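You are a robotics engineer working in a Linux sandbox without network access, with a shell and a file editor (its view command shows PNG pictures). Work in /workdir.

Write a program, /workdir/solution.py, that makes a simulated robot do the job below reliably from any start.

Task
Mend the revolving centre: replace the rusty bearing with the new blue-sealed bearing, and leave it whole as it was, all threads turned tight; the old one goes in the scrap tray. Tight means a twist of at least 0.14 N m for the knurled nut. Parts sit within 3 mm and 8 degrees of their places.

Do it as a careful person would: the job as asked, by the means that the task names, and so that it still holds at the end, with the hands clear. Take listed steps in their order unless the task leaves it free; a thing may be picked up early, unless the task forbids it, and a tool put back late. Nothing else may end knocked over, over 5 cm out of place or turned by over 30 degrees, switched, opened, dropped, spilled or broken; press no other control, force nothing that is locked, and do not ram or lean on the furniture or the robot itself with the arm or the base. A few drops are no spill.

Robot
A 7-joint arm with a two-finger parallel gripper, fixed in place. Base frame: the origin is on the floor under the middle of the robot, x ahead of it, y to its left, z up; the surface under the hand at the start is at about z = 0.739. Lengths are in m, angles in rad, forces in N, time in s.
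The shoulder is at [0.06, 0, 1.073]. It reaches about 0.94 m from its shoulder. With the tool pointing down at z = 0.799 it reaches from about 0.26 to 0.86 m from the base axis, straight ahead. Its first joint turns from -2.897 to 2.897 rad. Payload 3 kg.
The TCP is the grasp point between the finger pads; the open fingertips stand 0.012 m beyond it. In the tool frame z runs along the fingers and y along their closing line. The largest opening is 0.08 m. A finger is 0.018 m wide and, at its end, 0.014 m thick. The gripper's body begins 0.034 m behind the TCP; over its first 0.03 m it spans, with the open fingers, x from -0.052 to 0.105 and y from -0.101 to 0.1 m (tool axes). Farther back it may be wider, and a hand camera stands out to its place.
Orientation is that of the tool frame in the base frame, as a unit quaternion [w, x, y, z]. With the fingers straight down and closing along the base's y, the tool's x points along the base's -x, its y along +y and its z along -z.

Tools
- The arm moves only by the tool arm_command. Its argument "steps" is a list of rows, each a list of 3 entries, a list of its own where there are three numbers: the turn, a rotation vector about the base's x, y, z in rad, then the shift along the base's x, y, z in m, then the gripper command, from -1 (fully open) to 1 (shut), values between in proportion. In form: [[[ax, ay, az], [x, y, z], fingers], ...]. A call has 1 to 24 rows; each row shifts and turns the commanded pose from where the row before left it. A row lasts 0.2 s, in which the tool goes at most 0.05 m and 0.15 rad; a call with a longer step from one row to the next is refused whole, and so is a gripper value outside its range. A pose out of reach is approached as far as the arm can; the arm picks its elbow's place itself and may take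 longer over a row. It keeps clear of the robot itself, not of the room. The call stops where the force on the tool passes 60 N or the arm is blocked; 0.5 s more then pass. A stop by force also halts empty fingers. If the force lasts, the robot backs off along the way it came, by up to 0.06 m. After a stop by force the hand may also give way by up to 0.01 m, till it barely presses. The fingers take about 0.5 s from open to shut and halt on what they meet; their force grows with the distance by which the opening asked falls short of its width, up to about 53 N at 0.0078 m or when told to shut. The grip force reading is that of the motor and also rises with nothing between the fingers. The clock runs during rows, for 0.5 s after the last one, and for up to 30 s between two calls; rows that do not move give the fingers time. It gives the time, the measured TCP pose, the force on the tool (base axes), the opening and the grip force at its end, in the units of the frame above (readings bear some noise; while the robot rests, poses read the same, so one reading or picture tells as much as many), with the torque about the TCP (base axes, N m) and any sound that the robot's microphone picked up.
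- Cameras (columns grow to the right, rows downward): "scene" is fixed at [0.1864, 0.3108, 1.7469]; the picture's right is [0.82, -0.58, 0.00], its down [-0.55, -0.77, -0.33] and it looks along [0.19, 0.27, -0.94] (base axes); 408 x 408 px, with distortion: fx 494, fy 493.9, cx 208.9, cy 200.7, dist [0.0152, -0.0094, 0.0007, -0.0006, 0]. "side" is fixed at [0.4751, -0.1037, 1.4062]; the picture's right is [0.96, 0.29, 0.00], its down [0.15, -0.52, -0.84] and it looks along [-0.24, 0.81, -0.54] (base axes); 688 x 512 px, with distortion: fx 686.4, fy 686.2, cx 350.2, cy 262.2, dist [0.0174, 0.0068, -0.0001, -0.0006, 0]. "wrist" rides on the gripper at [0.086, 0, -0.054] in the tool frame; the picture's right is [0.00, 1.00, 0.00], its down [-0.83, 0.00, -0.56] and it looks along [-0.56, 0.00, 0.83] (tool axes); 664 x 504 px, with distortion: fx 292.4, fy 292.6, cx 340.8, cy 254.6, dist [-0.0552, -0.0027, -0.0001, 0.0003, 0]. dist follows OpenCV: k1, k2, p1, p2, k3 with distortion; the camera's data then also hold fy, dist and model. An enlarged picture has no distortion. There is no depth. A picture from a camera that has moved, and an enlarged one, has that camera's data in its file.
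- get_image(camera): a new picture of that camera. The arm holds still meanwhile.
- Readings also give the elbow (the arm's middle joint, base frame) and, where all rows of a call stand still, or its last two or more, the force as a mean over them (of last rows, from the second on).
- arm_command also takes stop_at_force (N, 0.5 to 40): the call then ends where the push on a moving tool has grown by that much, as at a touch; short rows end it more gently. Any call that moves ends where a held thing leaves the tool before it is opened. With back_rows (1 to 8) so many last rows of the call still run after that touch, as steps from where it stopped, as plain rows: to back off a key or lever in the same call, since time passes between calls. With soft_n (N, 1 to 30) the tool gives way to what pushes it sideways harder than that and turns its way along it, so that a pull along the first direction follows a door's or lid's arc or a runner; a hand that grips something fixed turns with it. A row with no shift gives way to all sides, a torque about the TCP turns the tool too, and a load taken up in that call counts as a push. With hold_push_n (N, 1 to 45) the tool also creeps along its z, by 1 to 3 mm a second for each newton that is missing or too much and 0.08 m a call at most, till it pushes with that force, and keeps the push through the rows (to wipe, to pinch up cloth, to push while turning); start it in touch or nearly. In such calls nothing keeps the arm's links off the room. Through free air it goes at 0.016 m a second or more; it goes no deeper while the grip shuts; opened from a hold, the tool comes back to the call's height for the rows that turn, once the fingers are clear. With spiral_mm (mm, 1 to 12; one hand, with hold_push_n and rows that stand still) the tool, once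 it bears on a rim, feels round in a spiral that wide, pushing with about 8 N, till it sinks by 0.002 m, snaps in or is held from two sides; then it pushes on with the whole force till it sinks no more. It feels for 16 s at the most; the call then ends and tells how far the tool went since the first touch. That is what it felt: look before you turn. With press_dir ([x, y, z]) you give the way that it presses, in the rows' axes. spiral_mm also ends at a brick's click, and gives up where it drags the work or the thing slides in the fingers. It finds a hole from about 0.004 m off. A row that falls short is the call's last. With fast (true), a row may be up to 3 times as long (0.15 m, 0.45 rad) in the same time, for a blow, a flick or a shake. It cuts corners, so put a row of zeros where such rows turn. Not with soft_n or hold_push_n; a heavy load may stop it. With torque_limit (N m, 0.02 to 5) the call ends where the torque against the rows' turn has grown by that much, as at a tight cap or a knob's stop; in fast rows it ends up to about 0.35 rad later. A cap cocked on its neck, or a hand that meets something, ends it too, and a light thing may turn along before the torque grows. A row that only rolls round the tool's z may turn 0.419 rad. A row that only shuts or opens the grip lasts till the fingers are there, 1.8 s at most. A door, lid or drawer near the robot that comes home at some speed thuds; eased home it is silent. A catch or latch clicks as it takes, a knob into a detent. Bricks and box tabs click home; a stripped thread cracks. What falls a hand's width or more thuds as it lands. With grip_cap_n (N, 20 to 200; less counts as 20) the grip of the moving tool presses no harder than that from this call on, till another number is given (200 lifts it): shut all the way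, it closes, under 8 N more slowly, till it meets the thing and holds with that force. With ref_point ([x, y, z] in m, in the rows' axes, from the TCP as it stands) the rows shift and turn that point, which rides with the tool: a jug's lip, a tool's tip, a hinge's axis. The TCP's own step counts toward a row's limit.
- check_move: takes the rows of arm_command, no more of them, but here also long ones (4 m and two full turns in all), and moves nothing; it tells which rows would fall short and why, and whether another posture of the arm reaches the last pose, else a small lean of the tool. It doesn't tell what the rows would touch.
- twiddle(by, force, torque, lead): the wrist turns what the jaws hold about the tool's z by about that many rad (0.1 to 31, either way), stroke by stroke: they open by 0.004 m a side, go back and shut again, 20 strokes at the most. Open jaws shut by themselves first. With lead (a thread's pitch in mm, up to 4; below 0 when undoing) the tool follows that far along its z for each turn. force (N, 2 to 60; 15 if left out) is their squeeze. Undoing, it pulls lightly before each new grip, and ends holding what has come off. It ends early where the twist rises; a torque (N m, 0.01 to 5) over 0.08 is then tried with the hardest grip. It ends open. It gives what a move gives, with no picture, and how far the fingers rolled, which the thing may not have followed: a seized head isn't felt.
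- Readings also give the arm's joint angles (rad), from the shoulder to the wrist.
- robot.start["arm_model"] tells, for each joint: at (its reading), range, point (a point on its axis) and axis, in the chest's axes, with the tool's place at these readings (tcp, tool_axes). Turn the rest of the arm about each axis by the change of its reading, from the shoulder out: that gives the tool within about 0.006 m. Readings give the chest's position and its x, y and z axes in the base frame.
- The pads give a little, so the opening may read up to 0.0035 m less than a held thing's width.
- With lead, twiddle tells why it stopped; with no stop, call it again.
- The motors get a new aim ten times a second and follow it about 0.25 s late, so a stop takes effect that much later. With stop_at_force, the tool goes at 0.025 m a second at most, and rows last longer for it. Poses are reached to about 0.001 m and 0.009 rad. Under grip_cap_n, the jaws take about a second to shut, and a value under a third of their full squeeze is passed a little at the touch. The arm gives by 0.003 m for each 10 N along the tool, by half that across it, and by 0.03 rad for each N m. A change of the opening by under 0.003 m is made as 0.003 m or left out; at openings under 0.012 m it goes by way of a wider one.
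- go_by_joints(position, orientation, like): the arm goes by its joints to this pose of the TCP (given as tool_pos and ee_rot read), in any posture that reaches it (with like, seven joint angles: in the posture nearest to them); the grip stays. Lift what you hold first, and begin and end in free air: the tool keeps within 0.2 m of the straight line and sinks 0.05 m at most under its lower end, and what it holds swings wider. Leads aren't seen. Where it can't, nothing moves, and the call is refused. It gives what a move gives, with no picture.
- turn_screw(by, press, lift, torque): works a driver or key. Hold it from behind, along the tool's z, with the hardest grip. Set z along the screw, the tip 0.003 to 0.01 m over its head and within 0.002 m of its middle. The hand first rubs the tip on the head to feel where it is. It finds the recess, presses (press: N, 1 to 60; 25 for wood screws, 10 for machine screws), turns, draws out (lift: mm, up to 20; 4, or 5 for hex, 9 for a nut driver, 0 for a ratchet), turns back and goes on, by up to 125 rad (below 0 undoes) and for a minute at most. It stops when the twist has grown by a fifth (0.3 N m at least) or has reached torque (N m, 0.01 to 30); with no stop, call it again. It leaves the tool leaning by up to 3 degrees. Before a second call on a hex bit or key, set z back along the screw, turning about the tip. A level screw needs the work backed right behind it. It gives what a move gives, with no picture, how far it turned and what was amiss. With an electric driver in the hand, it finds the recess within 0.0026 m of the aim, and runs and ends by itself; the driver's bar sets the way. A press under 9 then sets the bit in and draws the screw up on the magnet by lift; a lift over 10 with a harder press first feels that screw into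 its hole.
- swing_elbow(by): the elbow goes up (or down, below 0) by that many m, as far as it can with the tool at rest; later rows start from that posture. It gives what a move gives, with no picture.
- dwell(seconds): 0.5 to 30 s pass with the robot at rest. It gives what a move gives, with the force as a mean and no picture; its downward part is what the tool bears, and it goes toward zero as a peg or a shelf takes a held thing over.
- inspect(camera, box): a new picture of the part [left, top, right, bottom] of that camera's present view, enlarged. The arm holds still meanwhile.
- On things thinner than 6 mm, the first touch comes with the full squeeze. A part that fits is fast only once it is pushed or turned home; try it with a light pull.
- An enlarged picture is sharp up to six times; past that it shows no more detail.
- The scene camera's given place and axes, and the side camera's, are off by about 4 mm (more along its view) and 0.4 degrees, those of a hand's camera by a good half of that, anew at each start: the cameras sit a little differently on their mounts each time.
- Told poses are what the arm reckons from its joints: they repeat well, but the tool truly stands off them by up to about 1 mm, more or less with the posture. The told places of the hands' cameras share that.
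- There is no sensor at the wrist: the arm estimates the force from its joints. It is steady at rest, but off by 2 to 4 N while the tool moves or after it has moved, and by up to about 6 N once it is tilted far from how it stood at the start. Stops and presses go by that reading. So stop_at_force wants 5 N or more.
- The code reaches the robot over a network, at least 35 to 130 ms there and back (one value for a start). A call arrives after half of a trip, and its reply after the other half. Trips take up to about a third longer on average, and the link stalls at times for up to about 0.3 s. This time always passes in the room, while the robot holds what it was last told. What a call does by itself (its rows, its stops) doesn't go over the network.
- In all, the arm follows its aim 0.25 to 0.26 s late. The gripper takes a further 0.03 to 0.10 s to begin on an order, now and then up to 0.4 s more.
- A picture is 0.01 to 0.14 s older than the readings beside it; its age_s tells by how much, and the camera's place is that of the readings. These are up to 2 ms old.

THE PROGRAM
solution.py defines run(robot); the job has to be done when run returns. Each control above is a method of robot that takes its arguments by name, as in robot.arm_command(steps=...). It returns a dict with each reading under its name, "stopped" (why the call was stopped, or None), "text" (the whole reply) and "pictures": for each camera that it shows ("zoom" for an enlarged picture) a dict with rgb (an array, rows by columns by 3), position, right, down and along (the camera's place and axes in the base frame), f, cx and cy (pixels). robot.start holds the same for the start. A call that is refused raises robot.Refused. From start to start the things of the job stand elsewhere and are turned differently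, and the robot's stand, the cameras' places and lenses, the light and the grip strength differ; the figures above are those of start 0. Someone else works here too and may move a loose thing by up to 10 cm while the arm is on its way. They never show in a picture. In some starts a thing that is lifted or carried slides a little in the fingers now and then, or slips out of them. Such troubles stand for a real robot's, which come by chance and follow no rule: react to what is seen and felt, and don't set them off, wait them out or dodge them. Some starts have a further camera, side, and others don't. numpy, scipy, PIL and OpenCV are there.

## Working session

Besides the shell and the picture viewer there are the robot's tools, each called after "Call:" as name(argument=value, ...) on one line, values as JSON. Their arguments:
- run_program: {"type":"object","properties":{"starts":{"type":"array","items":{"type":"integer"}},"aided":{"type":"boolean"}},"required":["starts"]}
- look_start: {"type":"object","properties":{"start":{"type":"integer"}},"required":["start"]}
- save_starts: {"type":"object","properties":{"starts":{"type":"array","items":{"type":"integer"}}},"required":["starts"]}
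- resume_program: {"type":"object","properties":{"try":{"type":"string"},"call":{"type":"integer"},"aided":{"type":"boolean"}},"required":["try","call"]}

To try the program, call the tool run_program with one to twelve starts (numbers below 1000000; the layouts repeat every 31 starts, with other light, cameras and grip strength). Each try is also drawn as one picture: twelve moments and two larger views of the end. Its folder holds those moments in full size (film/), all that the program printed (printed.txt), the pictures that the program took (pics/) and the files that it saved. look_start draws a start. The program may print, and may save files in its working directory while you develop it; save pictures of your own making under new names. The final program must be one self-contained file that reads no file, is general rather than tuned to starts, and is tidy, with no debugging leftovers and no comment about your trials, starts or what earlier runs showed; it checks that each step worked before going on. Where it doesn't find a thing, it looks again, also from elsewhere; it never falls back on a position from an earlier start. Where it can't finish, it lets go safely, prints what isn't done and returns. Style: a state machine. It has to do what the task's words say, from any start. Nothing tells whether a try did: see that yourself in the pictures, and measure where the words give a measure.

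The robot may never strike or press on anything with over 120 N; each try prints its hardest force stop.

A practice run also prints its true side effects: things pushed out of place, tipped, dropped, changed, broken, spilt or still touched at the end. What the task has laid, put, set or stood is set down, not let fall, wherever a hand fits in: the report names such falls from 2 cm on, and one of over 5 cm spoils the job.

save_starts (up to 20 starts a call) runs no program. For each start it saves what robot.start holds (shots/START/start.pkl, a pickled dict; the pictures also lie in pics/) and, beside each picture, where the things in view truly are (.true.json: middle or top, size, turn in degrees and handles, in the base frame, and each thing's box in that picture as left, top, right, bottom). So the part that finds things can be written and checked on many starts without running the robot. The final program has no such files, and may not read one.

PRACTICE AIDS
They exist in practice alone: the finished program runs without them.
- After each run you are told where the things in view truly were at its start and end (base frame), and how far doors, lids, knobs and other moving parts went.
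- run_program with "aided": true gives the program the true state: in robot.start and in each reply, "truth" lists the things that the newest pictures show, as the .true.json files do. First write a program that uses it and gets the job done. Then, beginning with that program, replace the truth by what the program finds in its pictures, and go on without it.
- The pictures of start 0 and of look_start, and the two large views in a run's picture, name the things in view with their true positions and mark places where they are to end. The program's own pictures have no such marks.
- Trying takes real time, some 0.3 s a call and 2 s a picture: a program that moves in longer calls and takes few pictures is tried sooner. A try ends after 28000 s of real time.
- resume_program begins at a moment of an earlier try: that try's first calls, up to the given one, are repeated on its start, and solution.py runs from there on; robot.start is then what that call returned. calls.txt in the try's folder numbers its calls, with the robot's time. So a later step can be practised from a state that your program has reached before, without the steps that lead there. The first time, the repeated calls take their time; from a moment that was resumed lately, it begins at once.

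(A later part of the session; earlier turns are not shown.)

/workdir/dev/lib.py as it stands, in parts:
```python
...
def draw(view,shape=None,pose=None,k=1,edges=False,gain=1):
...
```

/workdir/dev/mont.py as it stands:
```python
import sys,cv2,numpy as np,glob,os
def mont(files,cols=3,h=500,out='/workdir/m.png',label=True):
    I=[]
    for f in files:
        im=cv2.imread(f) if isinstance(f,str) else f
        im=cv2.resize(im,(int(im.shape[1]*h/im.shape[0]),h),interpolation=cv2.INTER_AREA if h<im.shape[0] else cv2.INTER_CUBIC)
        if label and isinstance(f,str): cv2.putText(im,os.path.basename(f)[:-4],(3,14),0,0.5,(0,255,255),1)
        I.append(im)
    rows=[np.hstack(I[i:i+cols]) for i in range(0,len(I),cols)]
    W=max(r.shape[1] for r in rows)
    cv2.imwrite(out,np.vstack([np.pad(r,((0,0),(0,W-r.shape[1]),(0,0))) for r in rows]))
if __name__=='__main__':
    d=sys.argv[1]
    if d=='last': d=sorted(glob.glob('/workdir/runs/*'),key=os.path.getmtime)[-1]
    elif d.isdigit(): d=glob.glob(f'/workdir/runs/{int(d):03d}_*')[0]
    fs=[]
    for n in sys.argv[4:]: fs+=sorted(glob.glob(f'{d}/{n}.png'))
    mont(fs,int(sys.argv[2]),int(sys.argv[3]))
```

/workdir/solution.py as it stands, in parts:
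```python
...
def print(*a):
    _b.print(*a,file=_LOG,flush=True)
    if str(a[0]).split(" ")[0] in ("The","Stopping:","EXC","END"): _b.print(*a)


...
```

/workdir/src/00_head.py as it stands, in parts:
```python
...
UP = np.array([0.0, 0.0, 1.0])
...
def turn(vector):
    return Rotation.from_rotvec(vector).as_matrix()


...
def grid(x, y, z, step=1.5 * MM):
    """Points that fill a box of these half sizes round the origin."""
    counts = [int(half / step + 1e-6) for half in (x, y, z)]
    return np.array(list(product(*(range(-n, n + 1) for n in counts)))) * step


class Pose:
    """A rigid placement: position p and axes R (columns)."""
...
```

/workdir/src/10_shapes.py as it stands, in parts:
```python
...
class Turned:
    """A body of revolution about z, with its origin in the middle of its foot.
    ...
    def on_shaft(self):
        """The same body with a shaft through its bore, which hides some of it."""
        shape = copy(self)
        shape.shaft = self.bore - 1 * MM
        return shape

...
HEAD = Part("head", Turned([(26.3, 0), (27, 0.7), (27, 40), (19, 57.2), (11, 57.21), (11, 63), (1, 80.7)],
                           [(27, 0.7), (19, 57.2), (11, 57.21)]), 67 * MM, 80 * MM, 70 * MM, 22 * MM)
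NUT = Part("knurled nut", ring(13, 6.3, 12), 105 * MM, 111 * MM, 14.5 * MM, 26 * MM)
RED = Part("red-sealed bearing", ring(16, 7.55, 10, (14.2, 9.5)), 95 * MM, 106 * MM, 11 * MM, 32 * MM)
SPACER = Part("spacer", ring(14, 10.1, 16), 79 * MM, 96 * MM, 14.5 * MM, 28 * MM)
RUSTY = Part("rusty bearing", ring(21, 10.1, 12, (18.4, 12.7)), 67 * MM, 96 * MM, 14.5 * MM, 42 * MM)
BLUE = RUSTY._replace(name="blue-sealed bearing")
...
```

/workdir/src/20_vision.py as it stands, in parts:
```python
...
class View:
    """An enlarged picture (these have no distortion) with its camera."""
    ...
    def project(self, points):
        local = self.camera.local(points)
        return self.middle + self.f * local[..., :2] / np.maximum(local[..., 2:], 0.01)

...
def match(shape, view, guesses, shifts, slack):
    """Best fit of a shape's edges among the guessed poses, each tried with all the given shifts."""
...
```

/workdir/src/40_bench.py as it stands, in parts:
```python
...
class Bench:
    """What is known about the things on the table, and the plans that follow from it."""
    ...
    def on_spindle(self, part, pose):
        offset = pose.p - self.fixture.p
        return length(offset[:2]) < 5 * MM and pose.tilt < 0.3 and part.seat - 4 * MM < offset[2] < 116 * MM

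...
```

```bash
cd /workdir && cat > dev/lg.sh <<'E'
#!/bin/sh
# lg.sh rundir from to
sed -n "${2:-1},${3:-\$}p" /workdir/runs/$1/log.txt | sed 's/ j \[[^]]*\]//; s/arm_com/ac/; s/  */ /g; s/\[ /[/g; s/ cpu.[0-9.]*//' | cut -c1-${W:-190}
E
chmod +x dev/lg.sh; dev/lg.sh 021_start1 216 420 | awk 'NR<75 || NR>100'
```

```text
 fit v29 measure_hold 0.91 mid [98.3 -278.6 5.8] tilt 0.0 tool [0.2 0. 14.9] true [99.1 -278.5 6. ] tilt 0 @250
OFFER_UP t=250 c=180 blue-sealed bearing FITTED true [99.1 -278.5 6. ] tilt 0 @250
 . 181 ac 12 t256.0 [-0.3 0.5 135.5] lag [0.3 -0.4 -0.5] F [2.1 -1.1 -0.6] Tz 0.19 o41.1 g39 
 fit v30 measure_hold 0.90 mid [-0.7 0.6 126.7] tilt 0.0 tool [0.2 0. 14.9] true [0.1 0.5 126. ] tilt 1 @256
 . 183 ac 2 t257.7 [-0.4 0.4 134.2] lag [0.5 -0.3 -1.2] F [0.8 -1.2 -1.1] Tz 0.24 o41.1 g39 
 . 184 ac 1 t258.5 [0.4 0.1 132.9] lag [-0. -0.3 -0.7] F [1. -1.5 -1.3] Tz 0.16 o41.1 g39 
 . 185 ac 8 t260.8 [0. 0.2 110.8] lag [0.1 -0.1 0. ] F [1. -1.3 -0.3] Tz 0.27 o41.1 g39 
PRESS_HOME t=261 c=185 blue-sealed bearing FITTED true [0.1 0.5 102. ] tilt 0 @261
 . 186 ac 4 t262.2 [0.7 -0. 107.4] lag [-0.7 0.1 -0.6] F [1. -1.2 1.9] Tz 0.34 o41.1 g39 
 . 187 ac 4 t263.6 [0.6 -0.1 105.5] lag [-0.6 0.1 -2.5] F [1.4 -2.3 7.8] Tz 0.58 o41.1 g39 
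 . 188 ac 4 t265.0 [0.5 -0. 103.8] lag [-0.5 0.1 -2.9] F [-0.4 -4.6 5.6] Tz 0.29 o41.1 g39 
 . 189 ac 4 t266.4 [0.4 0.1 102.5] lag [-0.3 -0.1 -4.3] F [-0.1 -4. 9.1] Tz 0.59 o41.1 g40 
 . 190 ac 4 t267.8 [0.7 -0.1 101. ] lag [-0.7 0. -4.5] F [-2.9 -4.4 9.9] Tz -0.06 o41.1 g38 
 . 191 ac 4 t269.2 [0.5 -0. 99.6] lag [-0.6 -0.2 -4.5] F [-2.3 -4.1 11.1] Tz 0.73 o41.1 g39 
 . 192 ac 4 t270.6 [0.8 0.2 98.3] lag [-1. -0.4 -4.3] F [-0.4 -3.5 9.9] Tz -0.07 o41.1 g39 
 . 193 ac 4 t272.0 [0.4 0.1 97. ] lag [-0.5 -0.3 -4.4] F [-1.1 -2.3 9.6] Tz 0.67 o41.1 g39 
 . 194 ac 4 t273.4 [0.7 0.2 95.3] lag [-0.9 -0.4 -4.3] F [-1.3 -4.5 10. ] Tz 0.00 o41.1 g39 
 . 195 ac 4 t274.9 [0.5 0.1 94. ] lag [-0.6 -0.4 -4.4] F [-0.7 -3.5 10.2] Tz 0.63 o41.1 g39 
 . 196 ac 4 t276.3 [0.5 -0. 92.5] lag [-0.7 -0.3 -4.2] F [-1.2 -2.8 8.8] Tz -0.07 o41.1 g39 
 . 197 ac 4 t277.7 [0.4 0.2 91.1] lag [-0.6 -0.5 -4.6] F [-1. -5.6 9. ] Tz 0.79 o41.1 g39 
 . 198 ac 4 t279.1 [0.5 -0.1 89.5] lag [-0.7 -0.4 -4.7] F [-1.9 -4.3 10.3] Tz -0.08 o41.1 g39 
 . 199 ac 4 t280.5 [0.5 0.2 88.2] lag [-0.7 -0.7 -4.7] F [-0.3 -4.6 10.8] Tz 0.71 o41.1 g39 
 . 200 ac 4 t281.9 [0.6 0.2 86.8] lag [-0.8 -0.8 -4.5] F [-2. -6.2 7.2] Tz 0.01 o41.1 g39 
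 . 201 ac 4 t283.2 [0.5 -0. 85.5] lag [-0.8 -0.8 -5.4] F [-1. -4.5 8.9] Tz 0.55 o41.1 g38 
 . 202 ac 4 t284.6 [0.8 0.1 83.6] lag [-1.1 -1. -5.3] F [-2.8 -5.7 12.2] Tz 0.04 o41.1 g39 
 . 203 ac 4 t286.0 [0.5 0.1 82.3] lag [-0.9 -1.2 -4.7] F [0.6 -3. 8.7] Tz 0.62 o41.1 g39 
LET_GO t=286 c=203 blue-sealed bearing FITTED true [1.1 0.5 73. ] tilt 0 @286
 . 204 ac 2 t287.0 [0.5 0.1 82.3] lag [0. 0. 0.] F [-2.5 -4.5 2.2] Tz 0.32 o41.1 g39 
 . 205 ac 1 t288.2 [0.4 0.1 82.1] lag [0.1 0. 0.2] F [0.5 -2. 0.3] Tz 0.26 o51.9 g0 
 . 206 ac 2 t289.9 [1.2 1.1 105.9] lag [-0.7 -1. 1.4] F [1.4 -1.9 0. ] Tz 0.24 o51.9 g0 
LOCATE t=290 c=206 blue-sealed bearing FITTED true [1.1 0.5 73. ] tilt 0 @290
 . 207 ac 3 t291.1 [0.6 0.3 132.5] lag [-0.6 -0.3 0.7] F [0.9 -0.5 -0.5] Tz 0.10 o80.1 g0 
 fit v31 measure 0.90 mid [0.1 0.2 73.1] tilt 0.2 tool [0.4 0.1 65.1] true [1.1 0.5 73. ] tilt 0 @291
LOCATE t=291 c=208 spacer FITTED true [-200.9 -78.5 8. ] tilt 0 @199
 . 209 ac 8 t293.9 [-200.1 -78.3 49.8] lag [-1. -1.1 1. ] F [1. -1.1 0.6] Tz 0.23 o80.1 g0 
 fit v32 measure 0.94 mid [-200.9 -79.2 7.8] tilt 0.1 tool [1. 0.2 49.7] true [-200.9 -78.5 8. ] tilt 0 @294
GRIP t=294 c=210 spacer FITTED true [-200.9 -78.5 8. ] tilt 0 @294
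 . 211 ac 3 t295.6 [-200.3 -78.2 35.2] lag [-0.7 -1. 1. ] F [2.1 -0.7 0.3] Tz 0.28 o80.1 g0 
 . 212 ac 1 t296.6 [-200.3 -78.2 35.2] lag [-0.7 -1. 1. ] F [2. -0.8 0.2] Tz 0.28 o44.1 g0 
 . 213 ac 1 t297.4 [-200.7 -79.1 35.6] lag [-0.7 -0.8 1.4] F [1.3 -0.1 0. ] Tz 0.24 o44.1 g0 
 . 214 ac 5 t298.9 [-200.1 -79.8 13.7] lag [-0.9 0.6 0.5] F [1. -2. 0.5] Tz 0.33 o44.1 g0 
 . 215 ac 1 t299.9 [-200.1 -79.9 13.7] lag [-0.9 0.7 0.5] F [1. -2. 0.7] Tz 0.33 o27.0 g39 
 fit v33 measure_hold 0.92 mid [-200.6 -79.8 8.1] tilt 0.0 tool [0. 0. 13.4] true [-199.9 -79.5 8. ] tilt 0 @300
OFFER_UP t=300 c=216 spacer FITTED true [-199.9 -79.5 8. ] tilt 0 @300
 . 217 ac 9 t304.1 [0.5 -0.6 133. ] lag [-0.5 0.6 0.6] F [0. -2.6 -1.6] Tz 0.31 o27.0 g39 
 fit v34 measure_hold 0.91 mid [0.1 -0.2 127.5] tilt 0.0 tool [-0.2 0. 13.5] true [1.1 -0.5 127. ] tilt 0 @304
 . 219 ac 2 t305.5 [0.2 -0.6 131.6] lag [-0.3 0.5 0.1] F [0.9 -2.1 -1.3] Tz 0.35 o27.0 g39 
 . 220 ac 1 t306.3 [0.2 -0.6 131.6] lag [-0.6 0.8 0.1] F [0.9 -2.2 -1.4] Tz 0.35 o27.0 g39 
 . 221 ac 1 t307.1 [0.2 -0.6 131.7] lag [-0.6 0.8 0. ] F [0.9 -2. -1.3] Tz 0.35 o27.0 g39 
 . 222 ac 1 t307.8 [-0.3 0.9 131.3] lag [-0.1 -0.7 0.3] F [2.1 -2.5 -2. ] Tz 0.30 o27.0 g39 
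 . 223 ac 1 t308.6 [-0.7 -0.1 131.2] lag [0.7 -0.8 0.7] F [1.9 -2.9 -0.7] Tz 0.20 o27.0 g39 
 . 224 ac 8 t310.8 [-0.4 -0.1 109.5] lag [0.3 -0. -0. ] F [0.9 -0.9 1.3] Tz 0.47 o27.0 g38 
PRESS_HOME t=311 c=224 spacer FITTED true [0.1 0.5 104. ] tilt 0 @311
 . 225 ac 4 t312.2 [0.2 -0.3 104.6] lag [-0.2 0.1 0.9] F [1.2 -2.7 -0.7] Tz 0.38 o27.0 g39 
 . 226 ac 4 t313.7 [0. -0.3 101.4] lag [-0.1 0.2 0.1] F [1.8 -0.8 0. ] Tz 0.32 o27.0 g39 
 . 227 ac 4 t315.1 [0.1 -0.5 97. ] lag [-0.1 0.3 0.5] F [1.2 -1.1 0. ] Tz 0.33 o27.0 g39 
 . 228 ac 4 t316.5 [-0.1 -0.1 93. ] lag [0. -0. 0.5] F [3.4 -2.5 0.8] Tz 0.33 o27.0 g39 
 . 229 ac 4 t317.9 [0.3 -0.2 93. ] lag [-0.3 0. -3.5] F [0.1 -3.7 7. ] Tz 0.24 o27.0 g39 
 . 230 ac 4 t319.2 [0.2 -0.1 92.9] lag [-0.3 0. -5.9] F [1.6 -6.5 10.2] Tz 0.35 o27.0 g38 
LET_GO t=319 c=230 spacer FITTED true [1.1 0.5 87. ] tilt 0 @319
 . 231 ac 2 t320.2 [0.1 -0.1 92.9] lag [0.1 0. 0. ] F [0.5 -2.6 0.4] Tz 0.32 o27.0 g39 
 . 232 ac 1 t321.0 [0.1 -0.2 92.8] lag [0.1 0.1 0.1] F [0.5 -2.5 0. ] Tz 0.31 o38.1 g0 
 . 233 ac 2 t322.0 [-0.1 -0.2 117.4] lag [0.3 0.1 0.5] F [0.8 -1.1 -1. ] Tz 0.28 o38.1 g0 
LOCATE t=322 c=233 spacer FITTED true [0.1 0.5 87. ] tilt 0 @322
 . 234 ac 3 t323.2 [0.1 -0.4 133. ] lag [-0.1 0.4 0.2] F [0.6 -1.6 -0.9] Tz 0.11 o80.1 g0 
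 fit v35 measure 0.91 mid [0.1 -0. 87.3] tilt 0.1 tool [-0.4 0.1 53.5] true [0.1 0.5 87. ] tilt 0 @323
LOCATE t=323 c=235 red-sealed bearing FITTED true [-79.9 -178.5 5. ] tilt 0 @173
 . 236 ac 7 t325.6 [-80.4 -179.5 45.2] lag [0.3 0.4 -0.3] F [2.9 -1.6 0.4] Tz 0.18 o80.1 g0 
 fit v36 measure 0.87 mid [-80. -178.9 5. ] tilt 0.0 tool [-0.4 -0.2 45.2] true [-79.9 -178.5 5. ] tilt 0 @326
GRIP t=326 c=237 red-sealed bearing FITTED true [-79.9 -178.5 5. ] tilt 0 @326
 . 238 ac 3 t327.3 [-80.2 -179.2 35.6] lag [0.2 0.3 -0.5] F [1.2 -2. -0.5] Tz 0.18 o80.1 g0 
 . 239 ac 1 t328.2 [-80.2 -179.2 35.2] lag [0.2 0.3 -0.1] F [-0.5 -1.9 -1.2] Tz 0.11 o48.0 g0 
 . 240 ac 5 t329.8 [-80.1 -178.7 13.4] lag [0.1 -0.2 -0.3] F [0.8 -1.1 1.2] Tz 0.36 o48.0 g0 
 . 241 ac 1 t331.3 [-79.9 -178.7 13.2] lag [-0.1 -0.2 -0.1] F [0.2 -1.4 0.4] Tz 0.37 o30.9 g40 
 . 262 ac 1 t358.6 [-119.8 -98.2 34.1] lag [0.4 0. -0.6] F [0.5 -0.9 0.1] Tz 0.26 o41.7 g0 
 . 263 ac 5 t360.1 [-119.2 -98.4 12. ] lag [-0.2 0.2 -0.5] F [1.3 -1.3 1.7] Tz 0.42 o41.7 g0 
 . 264 ac 1 t361.1 [-119.2 -98.5 12. ] lag [-0.2 0.3 -0.5] F [1.2 -1.2 1.6] Tz 0.41 o24.6 g39 
 fit v41 measure_hold 0.93 mid [-120. -98.7 4.8] tilt 1.3 tool [0.8 0.1 13.1] true [-119.9 -99.5 6. ] tilt 0 @361
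OFFER_UP t=361 c=265 knurled nut FITTED true [-119.9 -99.5 6. ] tilt 0 @361
 . 266 ac 9 t365.1 [0. -0.7 133.5] lag [0.4 1. -0.3] F [0.7 -1.2 -1.1] Tz 0.32 o24.6 g39 
 fit v42 measure_hold 0.94 mid [-0.2 -0.4 126.1] tilt 0.0 tool [0.3 0.1 13.4] true [-0.9 -1.5 127. ] tilt 1 @365
 . 268 ac 2 t366.5 [-0.1 -0.6 132.2] lag [0.2 0.6 -0.6] F [0.8 -1.1 -0.5] Tz 0.47 o24.6 g39 
 . 269 ac 1 t367.2 [0.2 -0.1 132.3] lag [-0. 0.5 -1.2] F [0.2 -1.1 -0.5] Tz 0.30 o24.6 g39 
 . 270 ac 6 t369.3 [0.8 0.5 123.9] lag [-0.7 -0.5 -1. ] F [0.9 -2.6 0.8] Tz 0.44 o24.6 g40 stopped in row 6: TOUCH
LET_GO t=369 c=270 knurled nut FITTED true [0.1 0.5 117. ] tilt 0 @369
 . 271 ac 2 t370.3 [0.8 0.5 123.9] lag [0. 0. 0.] F [3. 0.5 -0.2] Tz 0.44 o24.6 g38 
 . 272 ac 1 t371.4 [0.3 -0.2 123.8] lag [0.5 0.7 0.1] F [2.8 -1.6 -0.5] Tz 0.40 o35.7 g0 
 . 273 ac 2 t372.4 [0.3 -0.4 148.8] lag [0.5 0.9 0.1] F [0.8 -1.9 -0.9] Tz 0.18 o35.7 g0 
LOCATE t=372 c=273 knurled nut FITTED true [0.1 0.5 117. ] tilt 0 @372
 . 274 ac 3 t373.6 [-1. -0. 147.9] lag [1. 0. -0.4] F [0.2 -1.3 -0.1] Tz 0.15 o79.8 g0 
 fit v43 measure 0.82 mid [1.3 2. 115.1] tilt 1.2 tool [-2.9 -0.9 38.6] true [0.1 0.5 117. ] tilt 0 @374
RUN_DOWN t=374 c=275 knurled nut FITTED true [0.1 0.5 117. ] tilt 0 @374
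 . 276 ac 1 t375.4 [-0.9 -0. 147.8] lag [0.9 0. -0.3] F [0.2 -1.3 -0.1] Tz 0.15 o37.8 g0 
 . 277 ac 8 t377.6 [-1.4 0.4 147.6] lag [1.4 -0.4 -0.1] F [0.6 -1.6 -0.5] Tz 0.38 o37.8 g0 
 . 278 ac 2 t378.6 [-0.3 -0.6 123.5] lag [0.3 0.6 0. ] F [1.4 -1. 0.4] Tz 0.35 o37.8 g0 
 . 279 ac 1 t380.1 [-0.2 -0.7 123.5] lag [0.2 0.7 0. ] F [3.3 -2.2 0.1] Tz 0.33 o25.2 g23 
 . 280 ac 2 t381.1 [-0.2 -0.7 123.4] lag [0.2 0.7 -0.9] F [2.9 -2.8 1.9] Tz 0.33 o25.2 g23 
 . 281 ac 12 t384.0 [1.3 -0.7 122.7] lag [-1.3 0.7 -0.2] F [5.6 -0.6 -0.5] Tz 0.16 o25.2 g23 
 . 282 ac 1 t385.4 [1.3 -0.7 122.7] lag [-1.3 0.7 -0.2] F [0.3 -3. -0.7] Tz 0.21 o38.1 g0 
 . 283 ac 12 t388.4 [-1.2 -0.1 122.8] lag [1.2 0.1 -0.3] F [0.4 -2.2 -0.1] Tz 0.31 o38.1 g0 
 . 284 ac 2 t389.4 [-0.8 -0.4 122.6] lag [0.8 0.4 0.2] F [0.6 -1.5 -0.1] Tz 0.35 o38.1 g0 
 . 285 ac 1 t390.9 [-0.4 -0.8 122.6] lag [0.4 0.8 0.2] F [1.7 -1.3 -0.2] Tz 0.32 o25.2 g23 
 . 286 ac 2 t391.9 [-0.4 -0.8 122.6] lag [0.4 0.8 -0.8] F [3.7 -2.7 1.8] Tz 0.33 o25.2 g23 
 . 287 ac 12 t394.8 [1.5 -0.7 122. ] lag [-1.5 0.7 -0.2] F [6.5 -0.2 -0.4] Tz 0.23 o25.2 g23 
 . 288 ac 1 t396.2 [1.5 -0.7 121.9] lag [-1.5 0.7 -0.1] F [0.5 -0.8 -0.5] Tz 0.24 o38.4 g0 
 . 289 ac 12 t399.2 [-1.3 0.1 121.4] lag [1.3 -0.1 0.4] F [1.1 -0.6 -0.1] Tz 0.23 o38.4 g0 
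 . 290 ac 2 t400.2 [-1.1 -0.1 121.6] lag [1.1 0.1 0.5] F [2. -0.4 0.4] Tz 0.21 o38.4 g0 
 . 291 ac 1 t401.9 [-0.5 -0.7 121.9] lag [0.5 0.7 0.2] F [3. -2.5 -0.4] Tz 0.25 o25.2 g24 
 . 292 ac 2 t402.9 [-0.5 -0.7 121.9] lag [0.5 0.7 -0.8] F [1.1 -2. 1.9] Tz 0.24 o25.2 g24 
 . 293 ac 12 t405.8 [1.5 -0.7 121.4] lag [-1.5 0.7 -0.3] F [6.9 0.7 -0.3] Tz 0.22 o25.2 g24 
 . 294 ac 1 t407.2 [1.5 -0.7 121.3] lag [-1.5 0.7 -0.2] F [1. -1.1 -0.1] Tz 0.22 o38.1 g0 
 . 295 ac 12 t410.2 [-0.6 -0.4 121.1] lag [0.6 0.4 -0. ] F [1.1 -2.3 -0.1] Tz 0.21 o38.1 g0 
 . 296 ac 2 t411.2 [-0.4 -0.2 121.6] lag [0.4 0.2 -0.3] F [1.2 -1.8 1.5] Tz 0.16 o38.1 g0 
 . 297 ac 1 t412.7 [-0.1 -0.5 121.5] lag [0.1 0.5 -0.2] F [2.7 -2.6 1.8] Tz 0.20 o24.9 g24 
 . 298 ac 2 t413.6 [-0.1 -0.5 121.5] lag [0.1 0.5 -1.2] F [2.3 -3.2 3.5] Tz 0.19 o24.9 g23 
 . 299 ac 12 t416.6 [1.2 -0.6 120.8] lag [-1.2 0.6 -0.5] F [6.6 0.3 0.1] Tz 0.28 o24.9 g24 
 . 300 ac 1 t418.0 [1.1 -0.5 120.7] lag [-1.1 0.5 -0.4] F [0.1 -1.1 -0.3] Tz 0.28 o38.1 g0 
 . 301 ac 12 t421.0 [-0.4 -0.9 120. ] lag [0.4 0.9 0.3] F [0.3 -2.4 1.6] Tz 0.11 o38.1 g0 
 . 302 ac 2 t422.0 [-0.4 -0.1 121. ] lag [0.4 0.1 -0.4] F [0.5 -2.8 0.4] Tz 0.06 o38.1 g0 
 . 303 ac 1 t423.0 [-0.3 -0.3 121. ] lag [0.3 0.3 -0.4] F [2.2 -3.5 -0.2] Tz 0.10 o24.9 g23 
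 . 304 ac 2 t424.0 [-0.3 -0.3 121. ] lag [0.3 0.3 -1.4] F [1.8 -4.1 1.4] Tz 0.11 o24.9 g23 
 . 305 ac 12 t426.9 [1.1 -0.5 120.1] lag [-1.1 0.5 -0.5] F [6.6 0.2 0.5] Tz 0.08 o24.9 g23 
 . 306 ac 1 t428.3 [1.1 -0.5 120. ] lag [-1.1 0.5 -0.4] F [1.2 -0.9 0.3] Tz 0.11 o37.8 g0 
 . 307 ac 12 t431.3 [-1.4 -0.1 119.6] lag [1.4 0.1 -0. ] F [0. 0.2 0.3] Tz 0.18 o37.8 g0 
 . 308 ac 2 t432.3 [-1.3 -0.4 120. ] lag [1.3 0.4 -0.1] F [1.3 0.5 -0.7] Tz 0.16 o37.8 g0 
 . 309 ac 1 t433.8 [-0.6 -1. 119.8] lag [0.6 1. 0.1] F [2. 0.7 -0.8] Tz 0.22 o24.9 g23 
 . 310 ac 2 t434.8 [-0.6 -1. 119.8] lag [0.6 1. -0.9] F [1.5 0.7 1.6] Tz 0.23 o24.9 g22 
 . 311 ac 3 t436.0 [-1. 0.3 119.8] lag [1. -0.3 -0.9] F [1.7 -1.4 2.4] Tz 0.26 o24.9 g23 
 . 312 ac 1 t437.0 [-0.8 -0.3 119. ] lag [0.8 0.3 -0.1] F [1.6 -1.2 -1.4] Tz 0.14 o38.1 g0 
 . 313 ac 6 t438.8 [-1.3 -0. 119.2] lag [1.3 0. -0.3] F [2.1 -1.3 0.4] Tz 0.15 o38.1 g0 
LET_GO t=439 c=313 knurled nut FITTED true [0.1 0.5 113. ] tilt 0 @439
 . 314 ac 2 t439.8 [-2.3 -0.4 119.5] lag [1. 0.4 -0.3] F [1.4 -1.8 -1.1] Tz 0.11 o38.1 g0 
 . 315 ac 1 t440.7 [-2.3 -0.4 119.4] lag [1. 0.4 -0.2] F [0.7 -1.1 0. ] Tz 0.12 o48.0 g0 
 . 316 ac 2 t441.7 [-2.4 -0.3 145.1] lag [1.1 0.3 -0.9] F [1.5 -2.9 1.1] Tz 0.23 o48.0 g0 
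LOCATE t=442 c=316 knurled nut FITTED true [0.1 0.5 113. ] tilt 0 @442
 . 317 ac 3 t442.9 [-0.6 -0.1 142.4] lag [0.6 0.1 -0.4] F [0.7 -1.6 0.8] Tz 0.40 o80.1 g0 
 fit v44 measure 0.84 mid [1.5 2. 111.1] tilt 1.0 tool [-2.9 -0.6 37.2] true [0.1 0.5 113. ] tilt 0 @443
TIGHTEN t=443 c=318 knurled nut FITTED true [0.1 0.5 113. ] tilt 0 @443
 . 319 ac 1 t444.4 [-0.6 -0.1 142.4] lag [0.6 0.1 -0.4] F [0.6 -1.6 0.6] Tz 0.40 o34.5 g0 
 . 320 ac 2 t445.3 [-0.8 -0.4 120.9] lag [0.8 0.4 -0.4] F [1.2 -0.2 1. ] Tz 0.26 o34.5 g0 
 . 321 ac 1 t446.1 [-0.3 0.2 120.2] lag [0.8 0.1 -0.1] F [1.8 -1.3 0.3] Tz 0.36 o34.5 g0 
 . 322 twiddle 0 t485.9 [0.4 -0.1 118.8] lag [-0.4 0.1 1.7] F [1.3 0.2 -0.2] Tz 0.17 o39.3 g0 fingers rolled: 9.425 | strokes: 5
 . 323 ac 1 t486.7 [0.2 -0. 118.8] lag [0.2 -0.1 0. ] F [1.4 -1. -0.6] Tz 0.26 o39.3 g0 
LET_GO t=487 c=323 knurled nut FITTED true [0.1 0.5 112. ] tilt 0 @487
 . 324 ac 1 t487.5 [0.2 -0. 118.8] lag [0.2 -0.1 0. ] F [1.4 -1. -0.7] Tz 0.27 o49.2 g0 
 . 325 ac 2 t488.5 [0.1 0.2 143.5] lag [0.3 -0.3 0.3] F [2.1 -2.1 1.6] Tz 0.35 o49.2 g0 
LOCATE t=488 c=325 knurled nut FITTED true [0.1 0.5 112. ] tilt 0 @488
 . 326 ac 3 t489.7 [0.1 0.3 142.4] lag [-0.1 -0.3 -0.2] F [2.3 -2.1 -0.5] Tz 0.33 o80.1 g0 
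 fit v45 measure 0.86 mid [1.8 2. 109.5] tilt 0.8 tool [-2.3 -0.2 38.8] true [0.1 0.5 112. ] tilt 0 @490
TIGHTEN t=490 c=327 knurled nut FITTED true [0.1 0.5 112. ] tilt 0 @490
 . 328 ac 1 t491.2 [-0.2 0.2 141.6] lag [0.2 -0.2 0.6] F [1.4 -2.2 0. ] Tz 0.19 o33.9 g0 
 . 329 ac 2 t492.2 [-0.1 0.2 120.5] lag [0.1 -0.2 -0. ] F [0.1 -1.8 -0.7] Tz 0.18 o33.9 g0 
 . 330 twiddle 0 t518.2 [0.4 0.3 119.4] lag [-0.4 -0.3 1.1] F [0.8 -0.7 0.7] Tz 0.26 o39.0 g0 fingers rolled: 4.346 | strokes: 4 | stopped: the twist at the wrist rose to the torque asked fo
 . 331 ac 1 t519.0 [0.3 0.4 119.5] lag [0.1 -0.1 -0.1] F [-0.4 -1.1 0.3] Tz 0.28 o39.0 g0 
LET_GO t=519 c=331 knurled nut FITTED true [0.1 0.5 111. ] tilt 0 @519
 . 332 ac 1 t520.0 [0.4 0.2 119.4] lag [0. 0.1 0. ] F [0.3 -1. 0. ] Tz 0.30 o49.2 g0 
 . 333 ac 2 t521.0 [0.6 0.2 145. ] lag [-0.2 0.1 -0.6] F [-0.1 -3. -0.6] Tz 0.11 o49.2 g0 
LOCATE t=521 c=333 knurled nut FITTED true [0.1 0.5 111. ] tilt 0 @521
 . 334 ac 3 t522.2 [-0.2 -0. 140.6] lag [0.2 0. 0.1] F [-0.4 -1.9 2.4] Tz 0.14 o80.1 g0 
 fit v46 measure 0.84 mid [1.2 1.8 109.2] tilt 1.1 tool [-2.2 -0.3 37.4] true [0.1 0.5 111. ] tilt 0 @522
LOCATE t=522 c=335 head FITTED true [-138.9 61.5 40. ] tilt 0 @522
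 . 336 ac 6 t524.5 [-139.6 61.5 115.4] lag [-0.2 -0. -0.3] F [1.5 -1.7 1.5] Tz 0.29 o80.1 g0 
 fit v47 measure 0.08 mid [-150.1 50.4 33.5] tilt 1.0 tool [14.2 3.9 122. ] true [-186.9 30.5 40. ] tilt 0 @524
SEARCH t=524 c=337 head FITTED true [-186.9 30.5 40. ] tilt 0 @524
 . 338 ac 10 t527.6 [-68.4 -179.7 314.1] lag [-0.5 0.7 -0.1] F [-1.3 -0.3 -0.7] Tz 0.17 o80.1 g0 
 col v48 find_tray 0.92 (array([590.2, 463.1, 744. ]), 19) ([0.588, 0.463, 0.761], 20.0)
 fit v49 find_part 0.63 mid [-187.2 27.3 40.2] tilt 4.6 tool [-67.2 224.1 314.9] true [-186.9 30.5 40. ] tilt 0 @528
LOCATE t=528 c=340 head FITTED true [-186.9 30.5 40. ] tilt 0 @528
 . 341 ac 9 t532.2 [-186.6 26.6 115. ] lag [-0.6 0.7 0.5] F [0.7 -2.8 -1.1] Tz 0.19 o80.1 g0 
 fit v50 measure 0.91 mid [-187.5 30. 40. ] tilt 0.2 tool [-3.2 2.1 115.3] true [-186.9 30.5 40. ] tilt 0 @532
GRIP t=532 c=342 head FITTED true [-186.9 30.5 40. ] tilt 0 @532
 . 343 ac 3 t533.8 [-187. 29.6 91.8] lag [-0.5 0.4 -0.2] F [0.8 -1.5 1. ] Tz 0.23 o80.1 g0 
 . 344 ac 1 t534.8 [-187.1 29.6 91.8] lag [-0.4 0.4 -0.2] F [0.8 -1.5 1.1] Tz 0.24 o37.8 g0 
 . 345 ac 1 t535.6 [-187.1 29.7 91.4] lag [-0.7 0.5 0. ] F [0.7 -0.2 1.5] Tz 0.19 o37.8 g0 
 . 346 ac 1 t536.4 [-188.2 30.2 91.5] lag [0.4 -0. 0.2] F [0.6 -1.7 -1.5] Tz 0.14 o37.8 g0 
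 . 347 ac 1 t537.1 [-187.1 29.7 92. ] lag [0. 0.1 -0.4] F [-0.4 -1.6 -0.7] Tz 0.28 o37.8 g0 
 . 348 ac 1 t537.9 [-187.6 29.8 91.9] lag [-0.2 0.4 -0.6] F [0.9 -0.8 -0.1] Tz 0.16 o37.8 g0 
 . 349 ac 5 t539.5 [-187.7 30.6 69.1] lag [0.2 -0.6 0.5] F [-0.1 -3.1 1.3] Tz 0.43 o37.8 g0 
 . 350 ac 1 t540.7 [-187.8 30.5 69.2] lag [0.3 -0.5 0.4] F [1.2 -2.1 2. ] Tz 0.44 o21.6 g39 
```

```bash
cd /workdir && cat >> dev/lib.py <<'E'
PARTS={p.name:p for p in (HEAD,NUT,RED,SPACER,RUSTY,BLUE)}
TN={'head':'centre head','spacer':'bearing spacer'}
def load(run,n=None):
    d=pickle.load(open(f'/workdir/runs/{run}/v{n:03d}.pkl' if n else run,'rb')); p=dict(d['pic']); p['rgb']=cv2.imdecode(p['rgb'],1)[:,:,::-1]
    v=View(p); Q=lambda x: x and Pose(*x); v.camera=Q(d['camera']); v.tool=Q(d['tool']); v.hidden=np.unpackbits(d['hidden'])[:v.hidden.size].reshape(v.hidden.shape)>0
    b=Bench(); b.fixture,b.tray,b.leaflet=Q(d['fixture']),Q(d['tray']),Q(d['leaflet']); b.places={PARTS[k]:Q(x) for k,x in d['places'].items()}
    v.bench=b; v.T=d['T']; v.d=d; v.part=PARTS.get(d['part'] or None); return v
def logfits(pattern):
    import re
    for r in sorted(glob.glob('/workdir/runs/'+pattern)):
        st=None
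        for l in open(r+'/log.txt'):
            if l[0]!=' ': st=l
            m=re.match(r'   fit v(\d+) (\w+) ([\d.]+) mid \[([^\]]*)\] tilt ([\d.]+)',l)
            if m: yield dict(run=os.path.basename(r),n=int(m[1]),fn=m[2],score=float(m[3]),mid=np.array(m[4].split(),float),tilt=float(m[5]),state=st,line=l)
E
python3 - <<'E'
import sys; sys.path.insert(0,'dev')
from lib import *
I=[]
for r in ('021_start1','021_start12','021_start4'):
    F=[f for f in logfits(r) if 'knurled' in f['state']]
    for f in (F[0],F[1],F[3]):
        v=load(r,f['n']); t=v.T['knurled nut']; print(t)
        I.append((np.sqrt(v.rgb[:,:,::-1])*16).astype(np.uint8))
    I.append(f'runs/{r}/f{F[0]["n"]:03d}.jpg')
mont(I,4,440)
E
```

```text
{'name': 'knurled nut', 'centre': [0.507, 0.579, 0.856], 'size': [0.026, 0.026, 0.012], 'yaw': -39.0, 'tilt': 0, 'foot_top_z': [0.85, 0.862], 'at': 41.1}
{'name': 'knurled nut', 'centre': [0.507, 0.579, 0.856], 'size': [0.026, 0.026, 0.012], 'yaw': -39.0, 'tilt': 0, 'foot_top_z': [0.85, 0.862], 'at': 48.5}
{'name': 'knurled nut', 'centre': [0.387, 0.479, 0.75], 'size': [0.026, 0.026, 0.012], 'yaw': 86.0, 'tilt': 0, 'foot_top_z': [0.744, 0.756], 'at': 137.6}
{'name': 'knurled nut', 'centre': [0.251, 0.762, 0.848], 'size': [0.026, 0.026, 0.012], 'yaw': -35.0, 'tilt': 0, 'foot_top_z': [0.842, 0.854], 'at': 41.2}
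{'name': 'knurled nut', 'centre': [0.251, 0.762, 0.848], 'size': [0.026, 0.026, 0.012], 'yaw': -35.0, 'tilt': 0, 'foot_top_z': [0.842, 0.854], 'at': 49.7}
{'name': 'knurled nut', 'centre': [0.371, 0.662, 0.743], 'size': [0.026, 0.026, 0.012], 'yaw': -19.0, 'tilt': 0, 'foot_top_z': [0.737, 0.749], 'at': 148.5}
{'name': 'knurled nut', 'centre': [0.422, 0.692, 0.861], 'size': [0.026, 0.026, 0.012], 'yaw': -54.0, 'tilt': 0, 'foot_top_z': [0.855, 0.867], 'at': 38.7}
{'name': 'knurled nut', 'centre': [0.422, 0.692, 0.861], 'size': [0.026, 0.026, 0.012], 'yaw': -54.0, 'tilt': 0, 'foot_top_z': [0.855, 0.867], 'at': 46.5}
{'name': 'knurled nut', 'centre': [0.421, 0.693, 0.867], 'size': [0.026, 0.026, 0.012], 'yaw': 114.0, 'tilt': 0, 'foot_top_z': [0.861, 0.873], 'at': 198.1}
```

View /workdir/m.png

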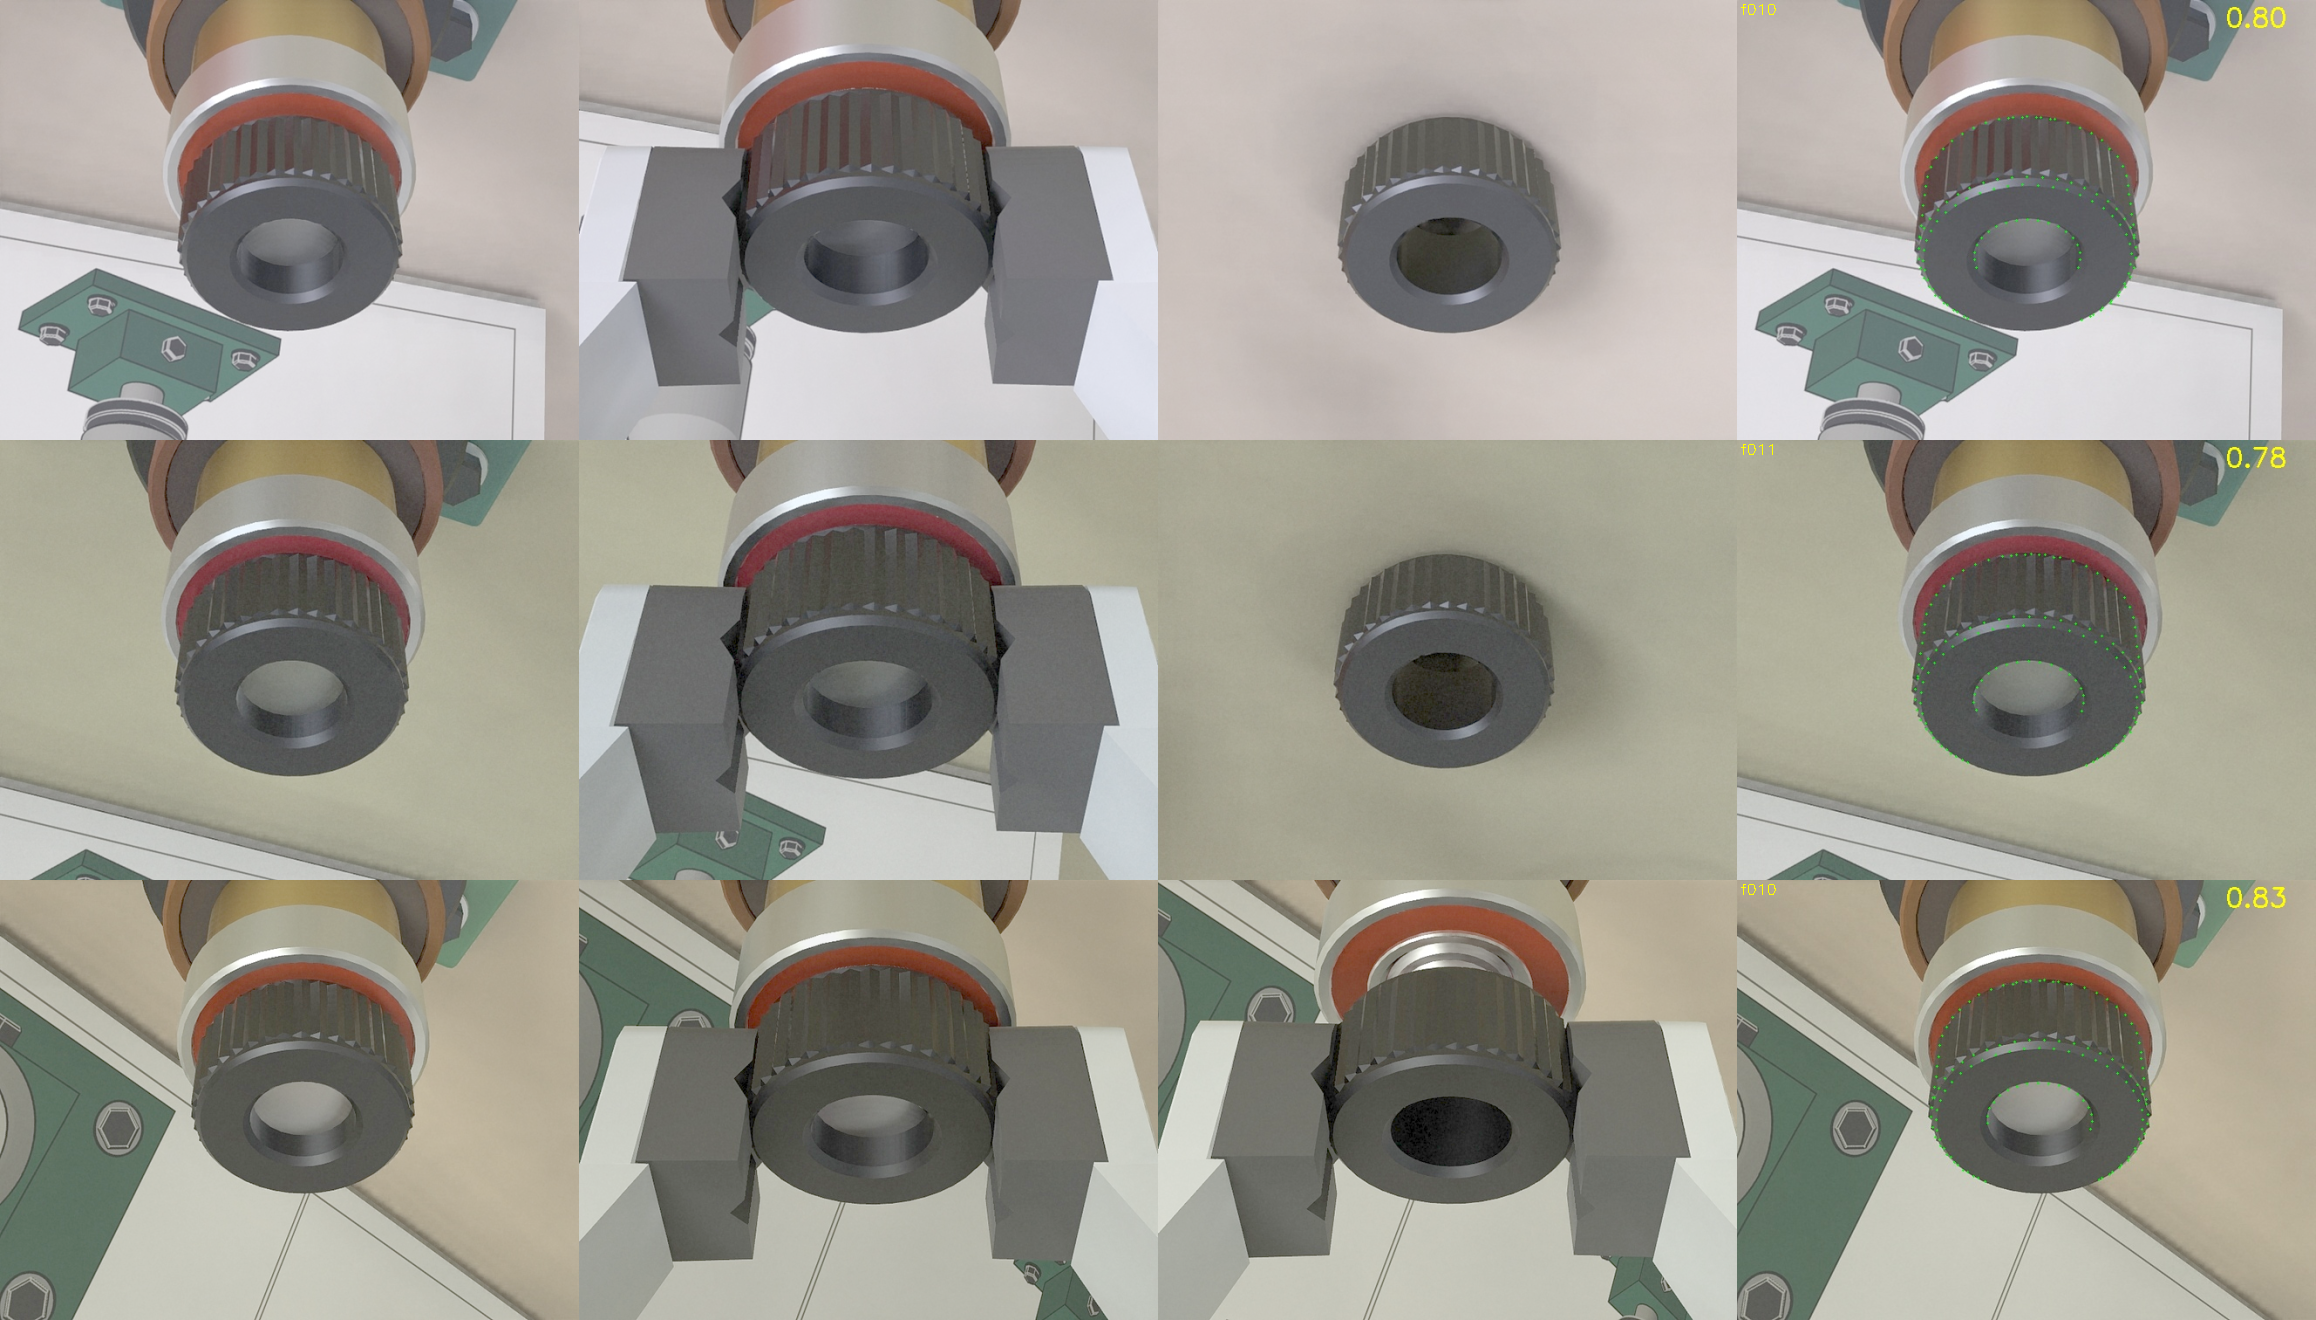

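```bash
cd /workdir && cat > /tmp/n.py <<'E'
import sys; sys.path.insert(0,'dev')
from lib import *
D=[]
for f in logfits('021*'):
    if 'knurled' in f['state'] and f['fn'] in('measure','measure_hold'):
        v=load(f['run'],f['n']); t=v.T['knurled nut']
        if f['score']>.5: D.append((f,v,Pose(np.array(t['centre'])-.006*UP)))
def nut(rb,c,k,b,ck,rk=13):
    out=[(rb-c,0),(rb,c),(rb,12-c),(rb-c,12)]
    return Turned(out,out+[(b,ck),(b,12-ck),(b+ck,0),(b+ck,12)],b+ck)
def ev(sh,name):
    E={}
    for f,v,p in D:
        on=v.bench.on_spindle(NUT,p); key=f['fn']+('S' if on else 'T')
        p=Pose(p.p,v.tool.R@turn([0,np.pi,0])); 
        r=match(sh.on_shaft() if on and f['fn']=='measure' else sh,v,[p],grid(.003,.003,.003,.001),[.01,.01,.01,.01,.01,0])
        E.setdefault(key,[]).append(np.r_[(r.pose.p-p.p)@v.tool.R*1e3,r.score])
    print(name)
    for k,e in E.items(): print('  ',k,len(e),np.mean(e,0),np.std(e,0))
ev(NUT.shape,'old')
for a in ((12.35,.7,1.2,6.05,.7),(12.5,.7,1.2,6.05,.7),(12.6,.7,1.2,6.05,.7),(12.5,.8,1.2,6.05,.8)): ev(nut(*a),a)
I=[]
sh=nut(12.5,.7,1.2,6.05,.7)
for f,v,p in D[:6]:
    r=match(sh,v,[p],grid(.003,.003,.003,.001),[.01,.01,.01,.01,.01,0]); v.rgb=np.sqrt(v.rgb)*16; c=v.project(r.pose(sh.middle)).astype(int)*2; im=draw(v,sh,r.pose,2); I.append(im[max(0,c[1]-360):c[1]+360,c[0]-360:c[0]+360])
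mont(I,3,640)
E
python3 /tmp/n.py
```

```text
old
   measureS 31 [-2.13  0.03  1.25  0.8 ] [0.49 0.56 0.56 0.02]
   measure_holdS 7 [-1.83 -0.22  0.22  0.93] [0.47 0.73 0.49 0.01]
   measure_holdT 18 [-1.86  0.03  0.73  0.93] [0.59 0.7  0.53 0.02]
   measureT 12 [-1.97  0.17  1.64  0.82] [0.88 0.57 0.77 0.03]
(12.35, 0.7, 1.2, 6.05, 0.7)
   measureS 31 [ 1.38  0.02 -2.3   0.81] [0.45 0.54 0.6  0.04]
   measure_holdS 7 [ 0.99 -0.22 -1.84  0.87] [0.43 0.7  0.46 0.03]
   measure_holdT 18 [ 1.06  0.04 -1.37  0.89] [0.59 0.7  0.51 0.03]
   measureT 12 [ 1.38  0.16 -2.11  0.82] [0.67 0.52 0.66 0.04]
(12.5, 0.7, 1.2, 6.05, 0.7)
   measureS 31 [ 0.58  0.02 -1.49  0.8 ] [0.46 0.54 0.57 0.03]
   measure_holdS 7 [ 0.41 -0.22 -1.44  0.86] [0.44 0.71 0.48 0.03]
   measure_holdT 18 [ 0.54  0.03 -1.    0.88] [0.61 0.7  0.49 0.03]
   measureT 12 [ 0.59  0.16 -1.28  0.81] [0.52 0.52 0.6  0.03]
(12.6, 0.7, 1.2, 6.05, 0.7)
   measureS 31 [ 0.09  0.02 -0.99  0.79] [0.45 0.54 0.59 0.03]
   measure_holdS 7 [ 0.03 -0.22 -1.17  0.85] [0.43 0.7  0.5  0.03]
   measure_holdT 18 [ 0.16  0.03 -0.74  0.87] [0.62 0.7  0.5  0.03]
   measureT 12 [ 0.15  0.17 -0.79  0.8 ] [0.5  0.53 0.63 0.03]
(12.5, 0.8, 1.2, 6.05, 0.8)
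   measureS 31 [ 0.94  0.01 -1.89  0.8 ] [0.48 0.54 0.55 0.03]
   measure_holdS 7 [ 0.77 -0.22 -1.69  0.87] [0.43 0.71 0.48 0.04]
   measure_holdT 18 [ 0.9   0.04 -1.26  0.88] [0.62 0.69 0.49 0.04]
   measureT 12 [ 1.03  0.17 -1.73  0.82] [0.58 0.52 0.58 0.03]
```

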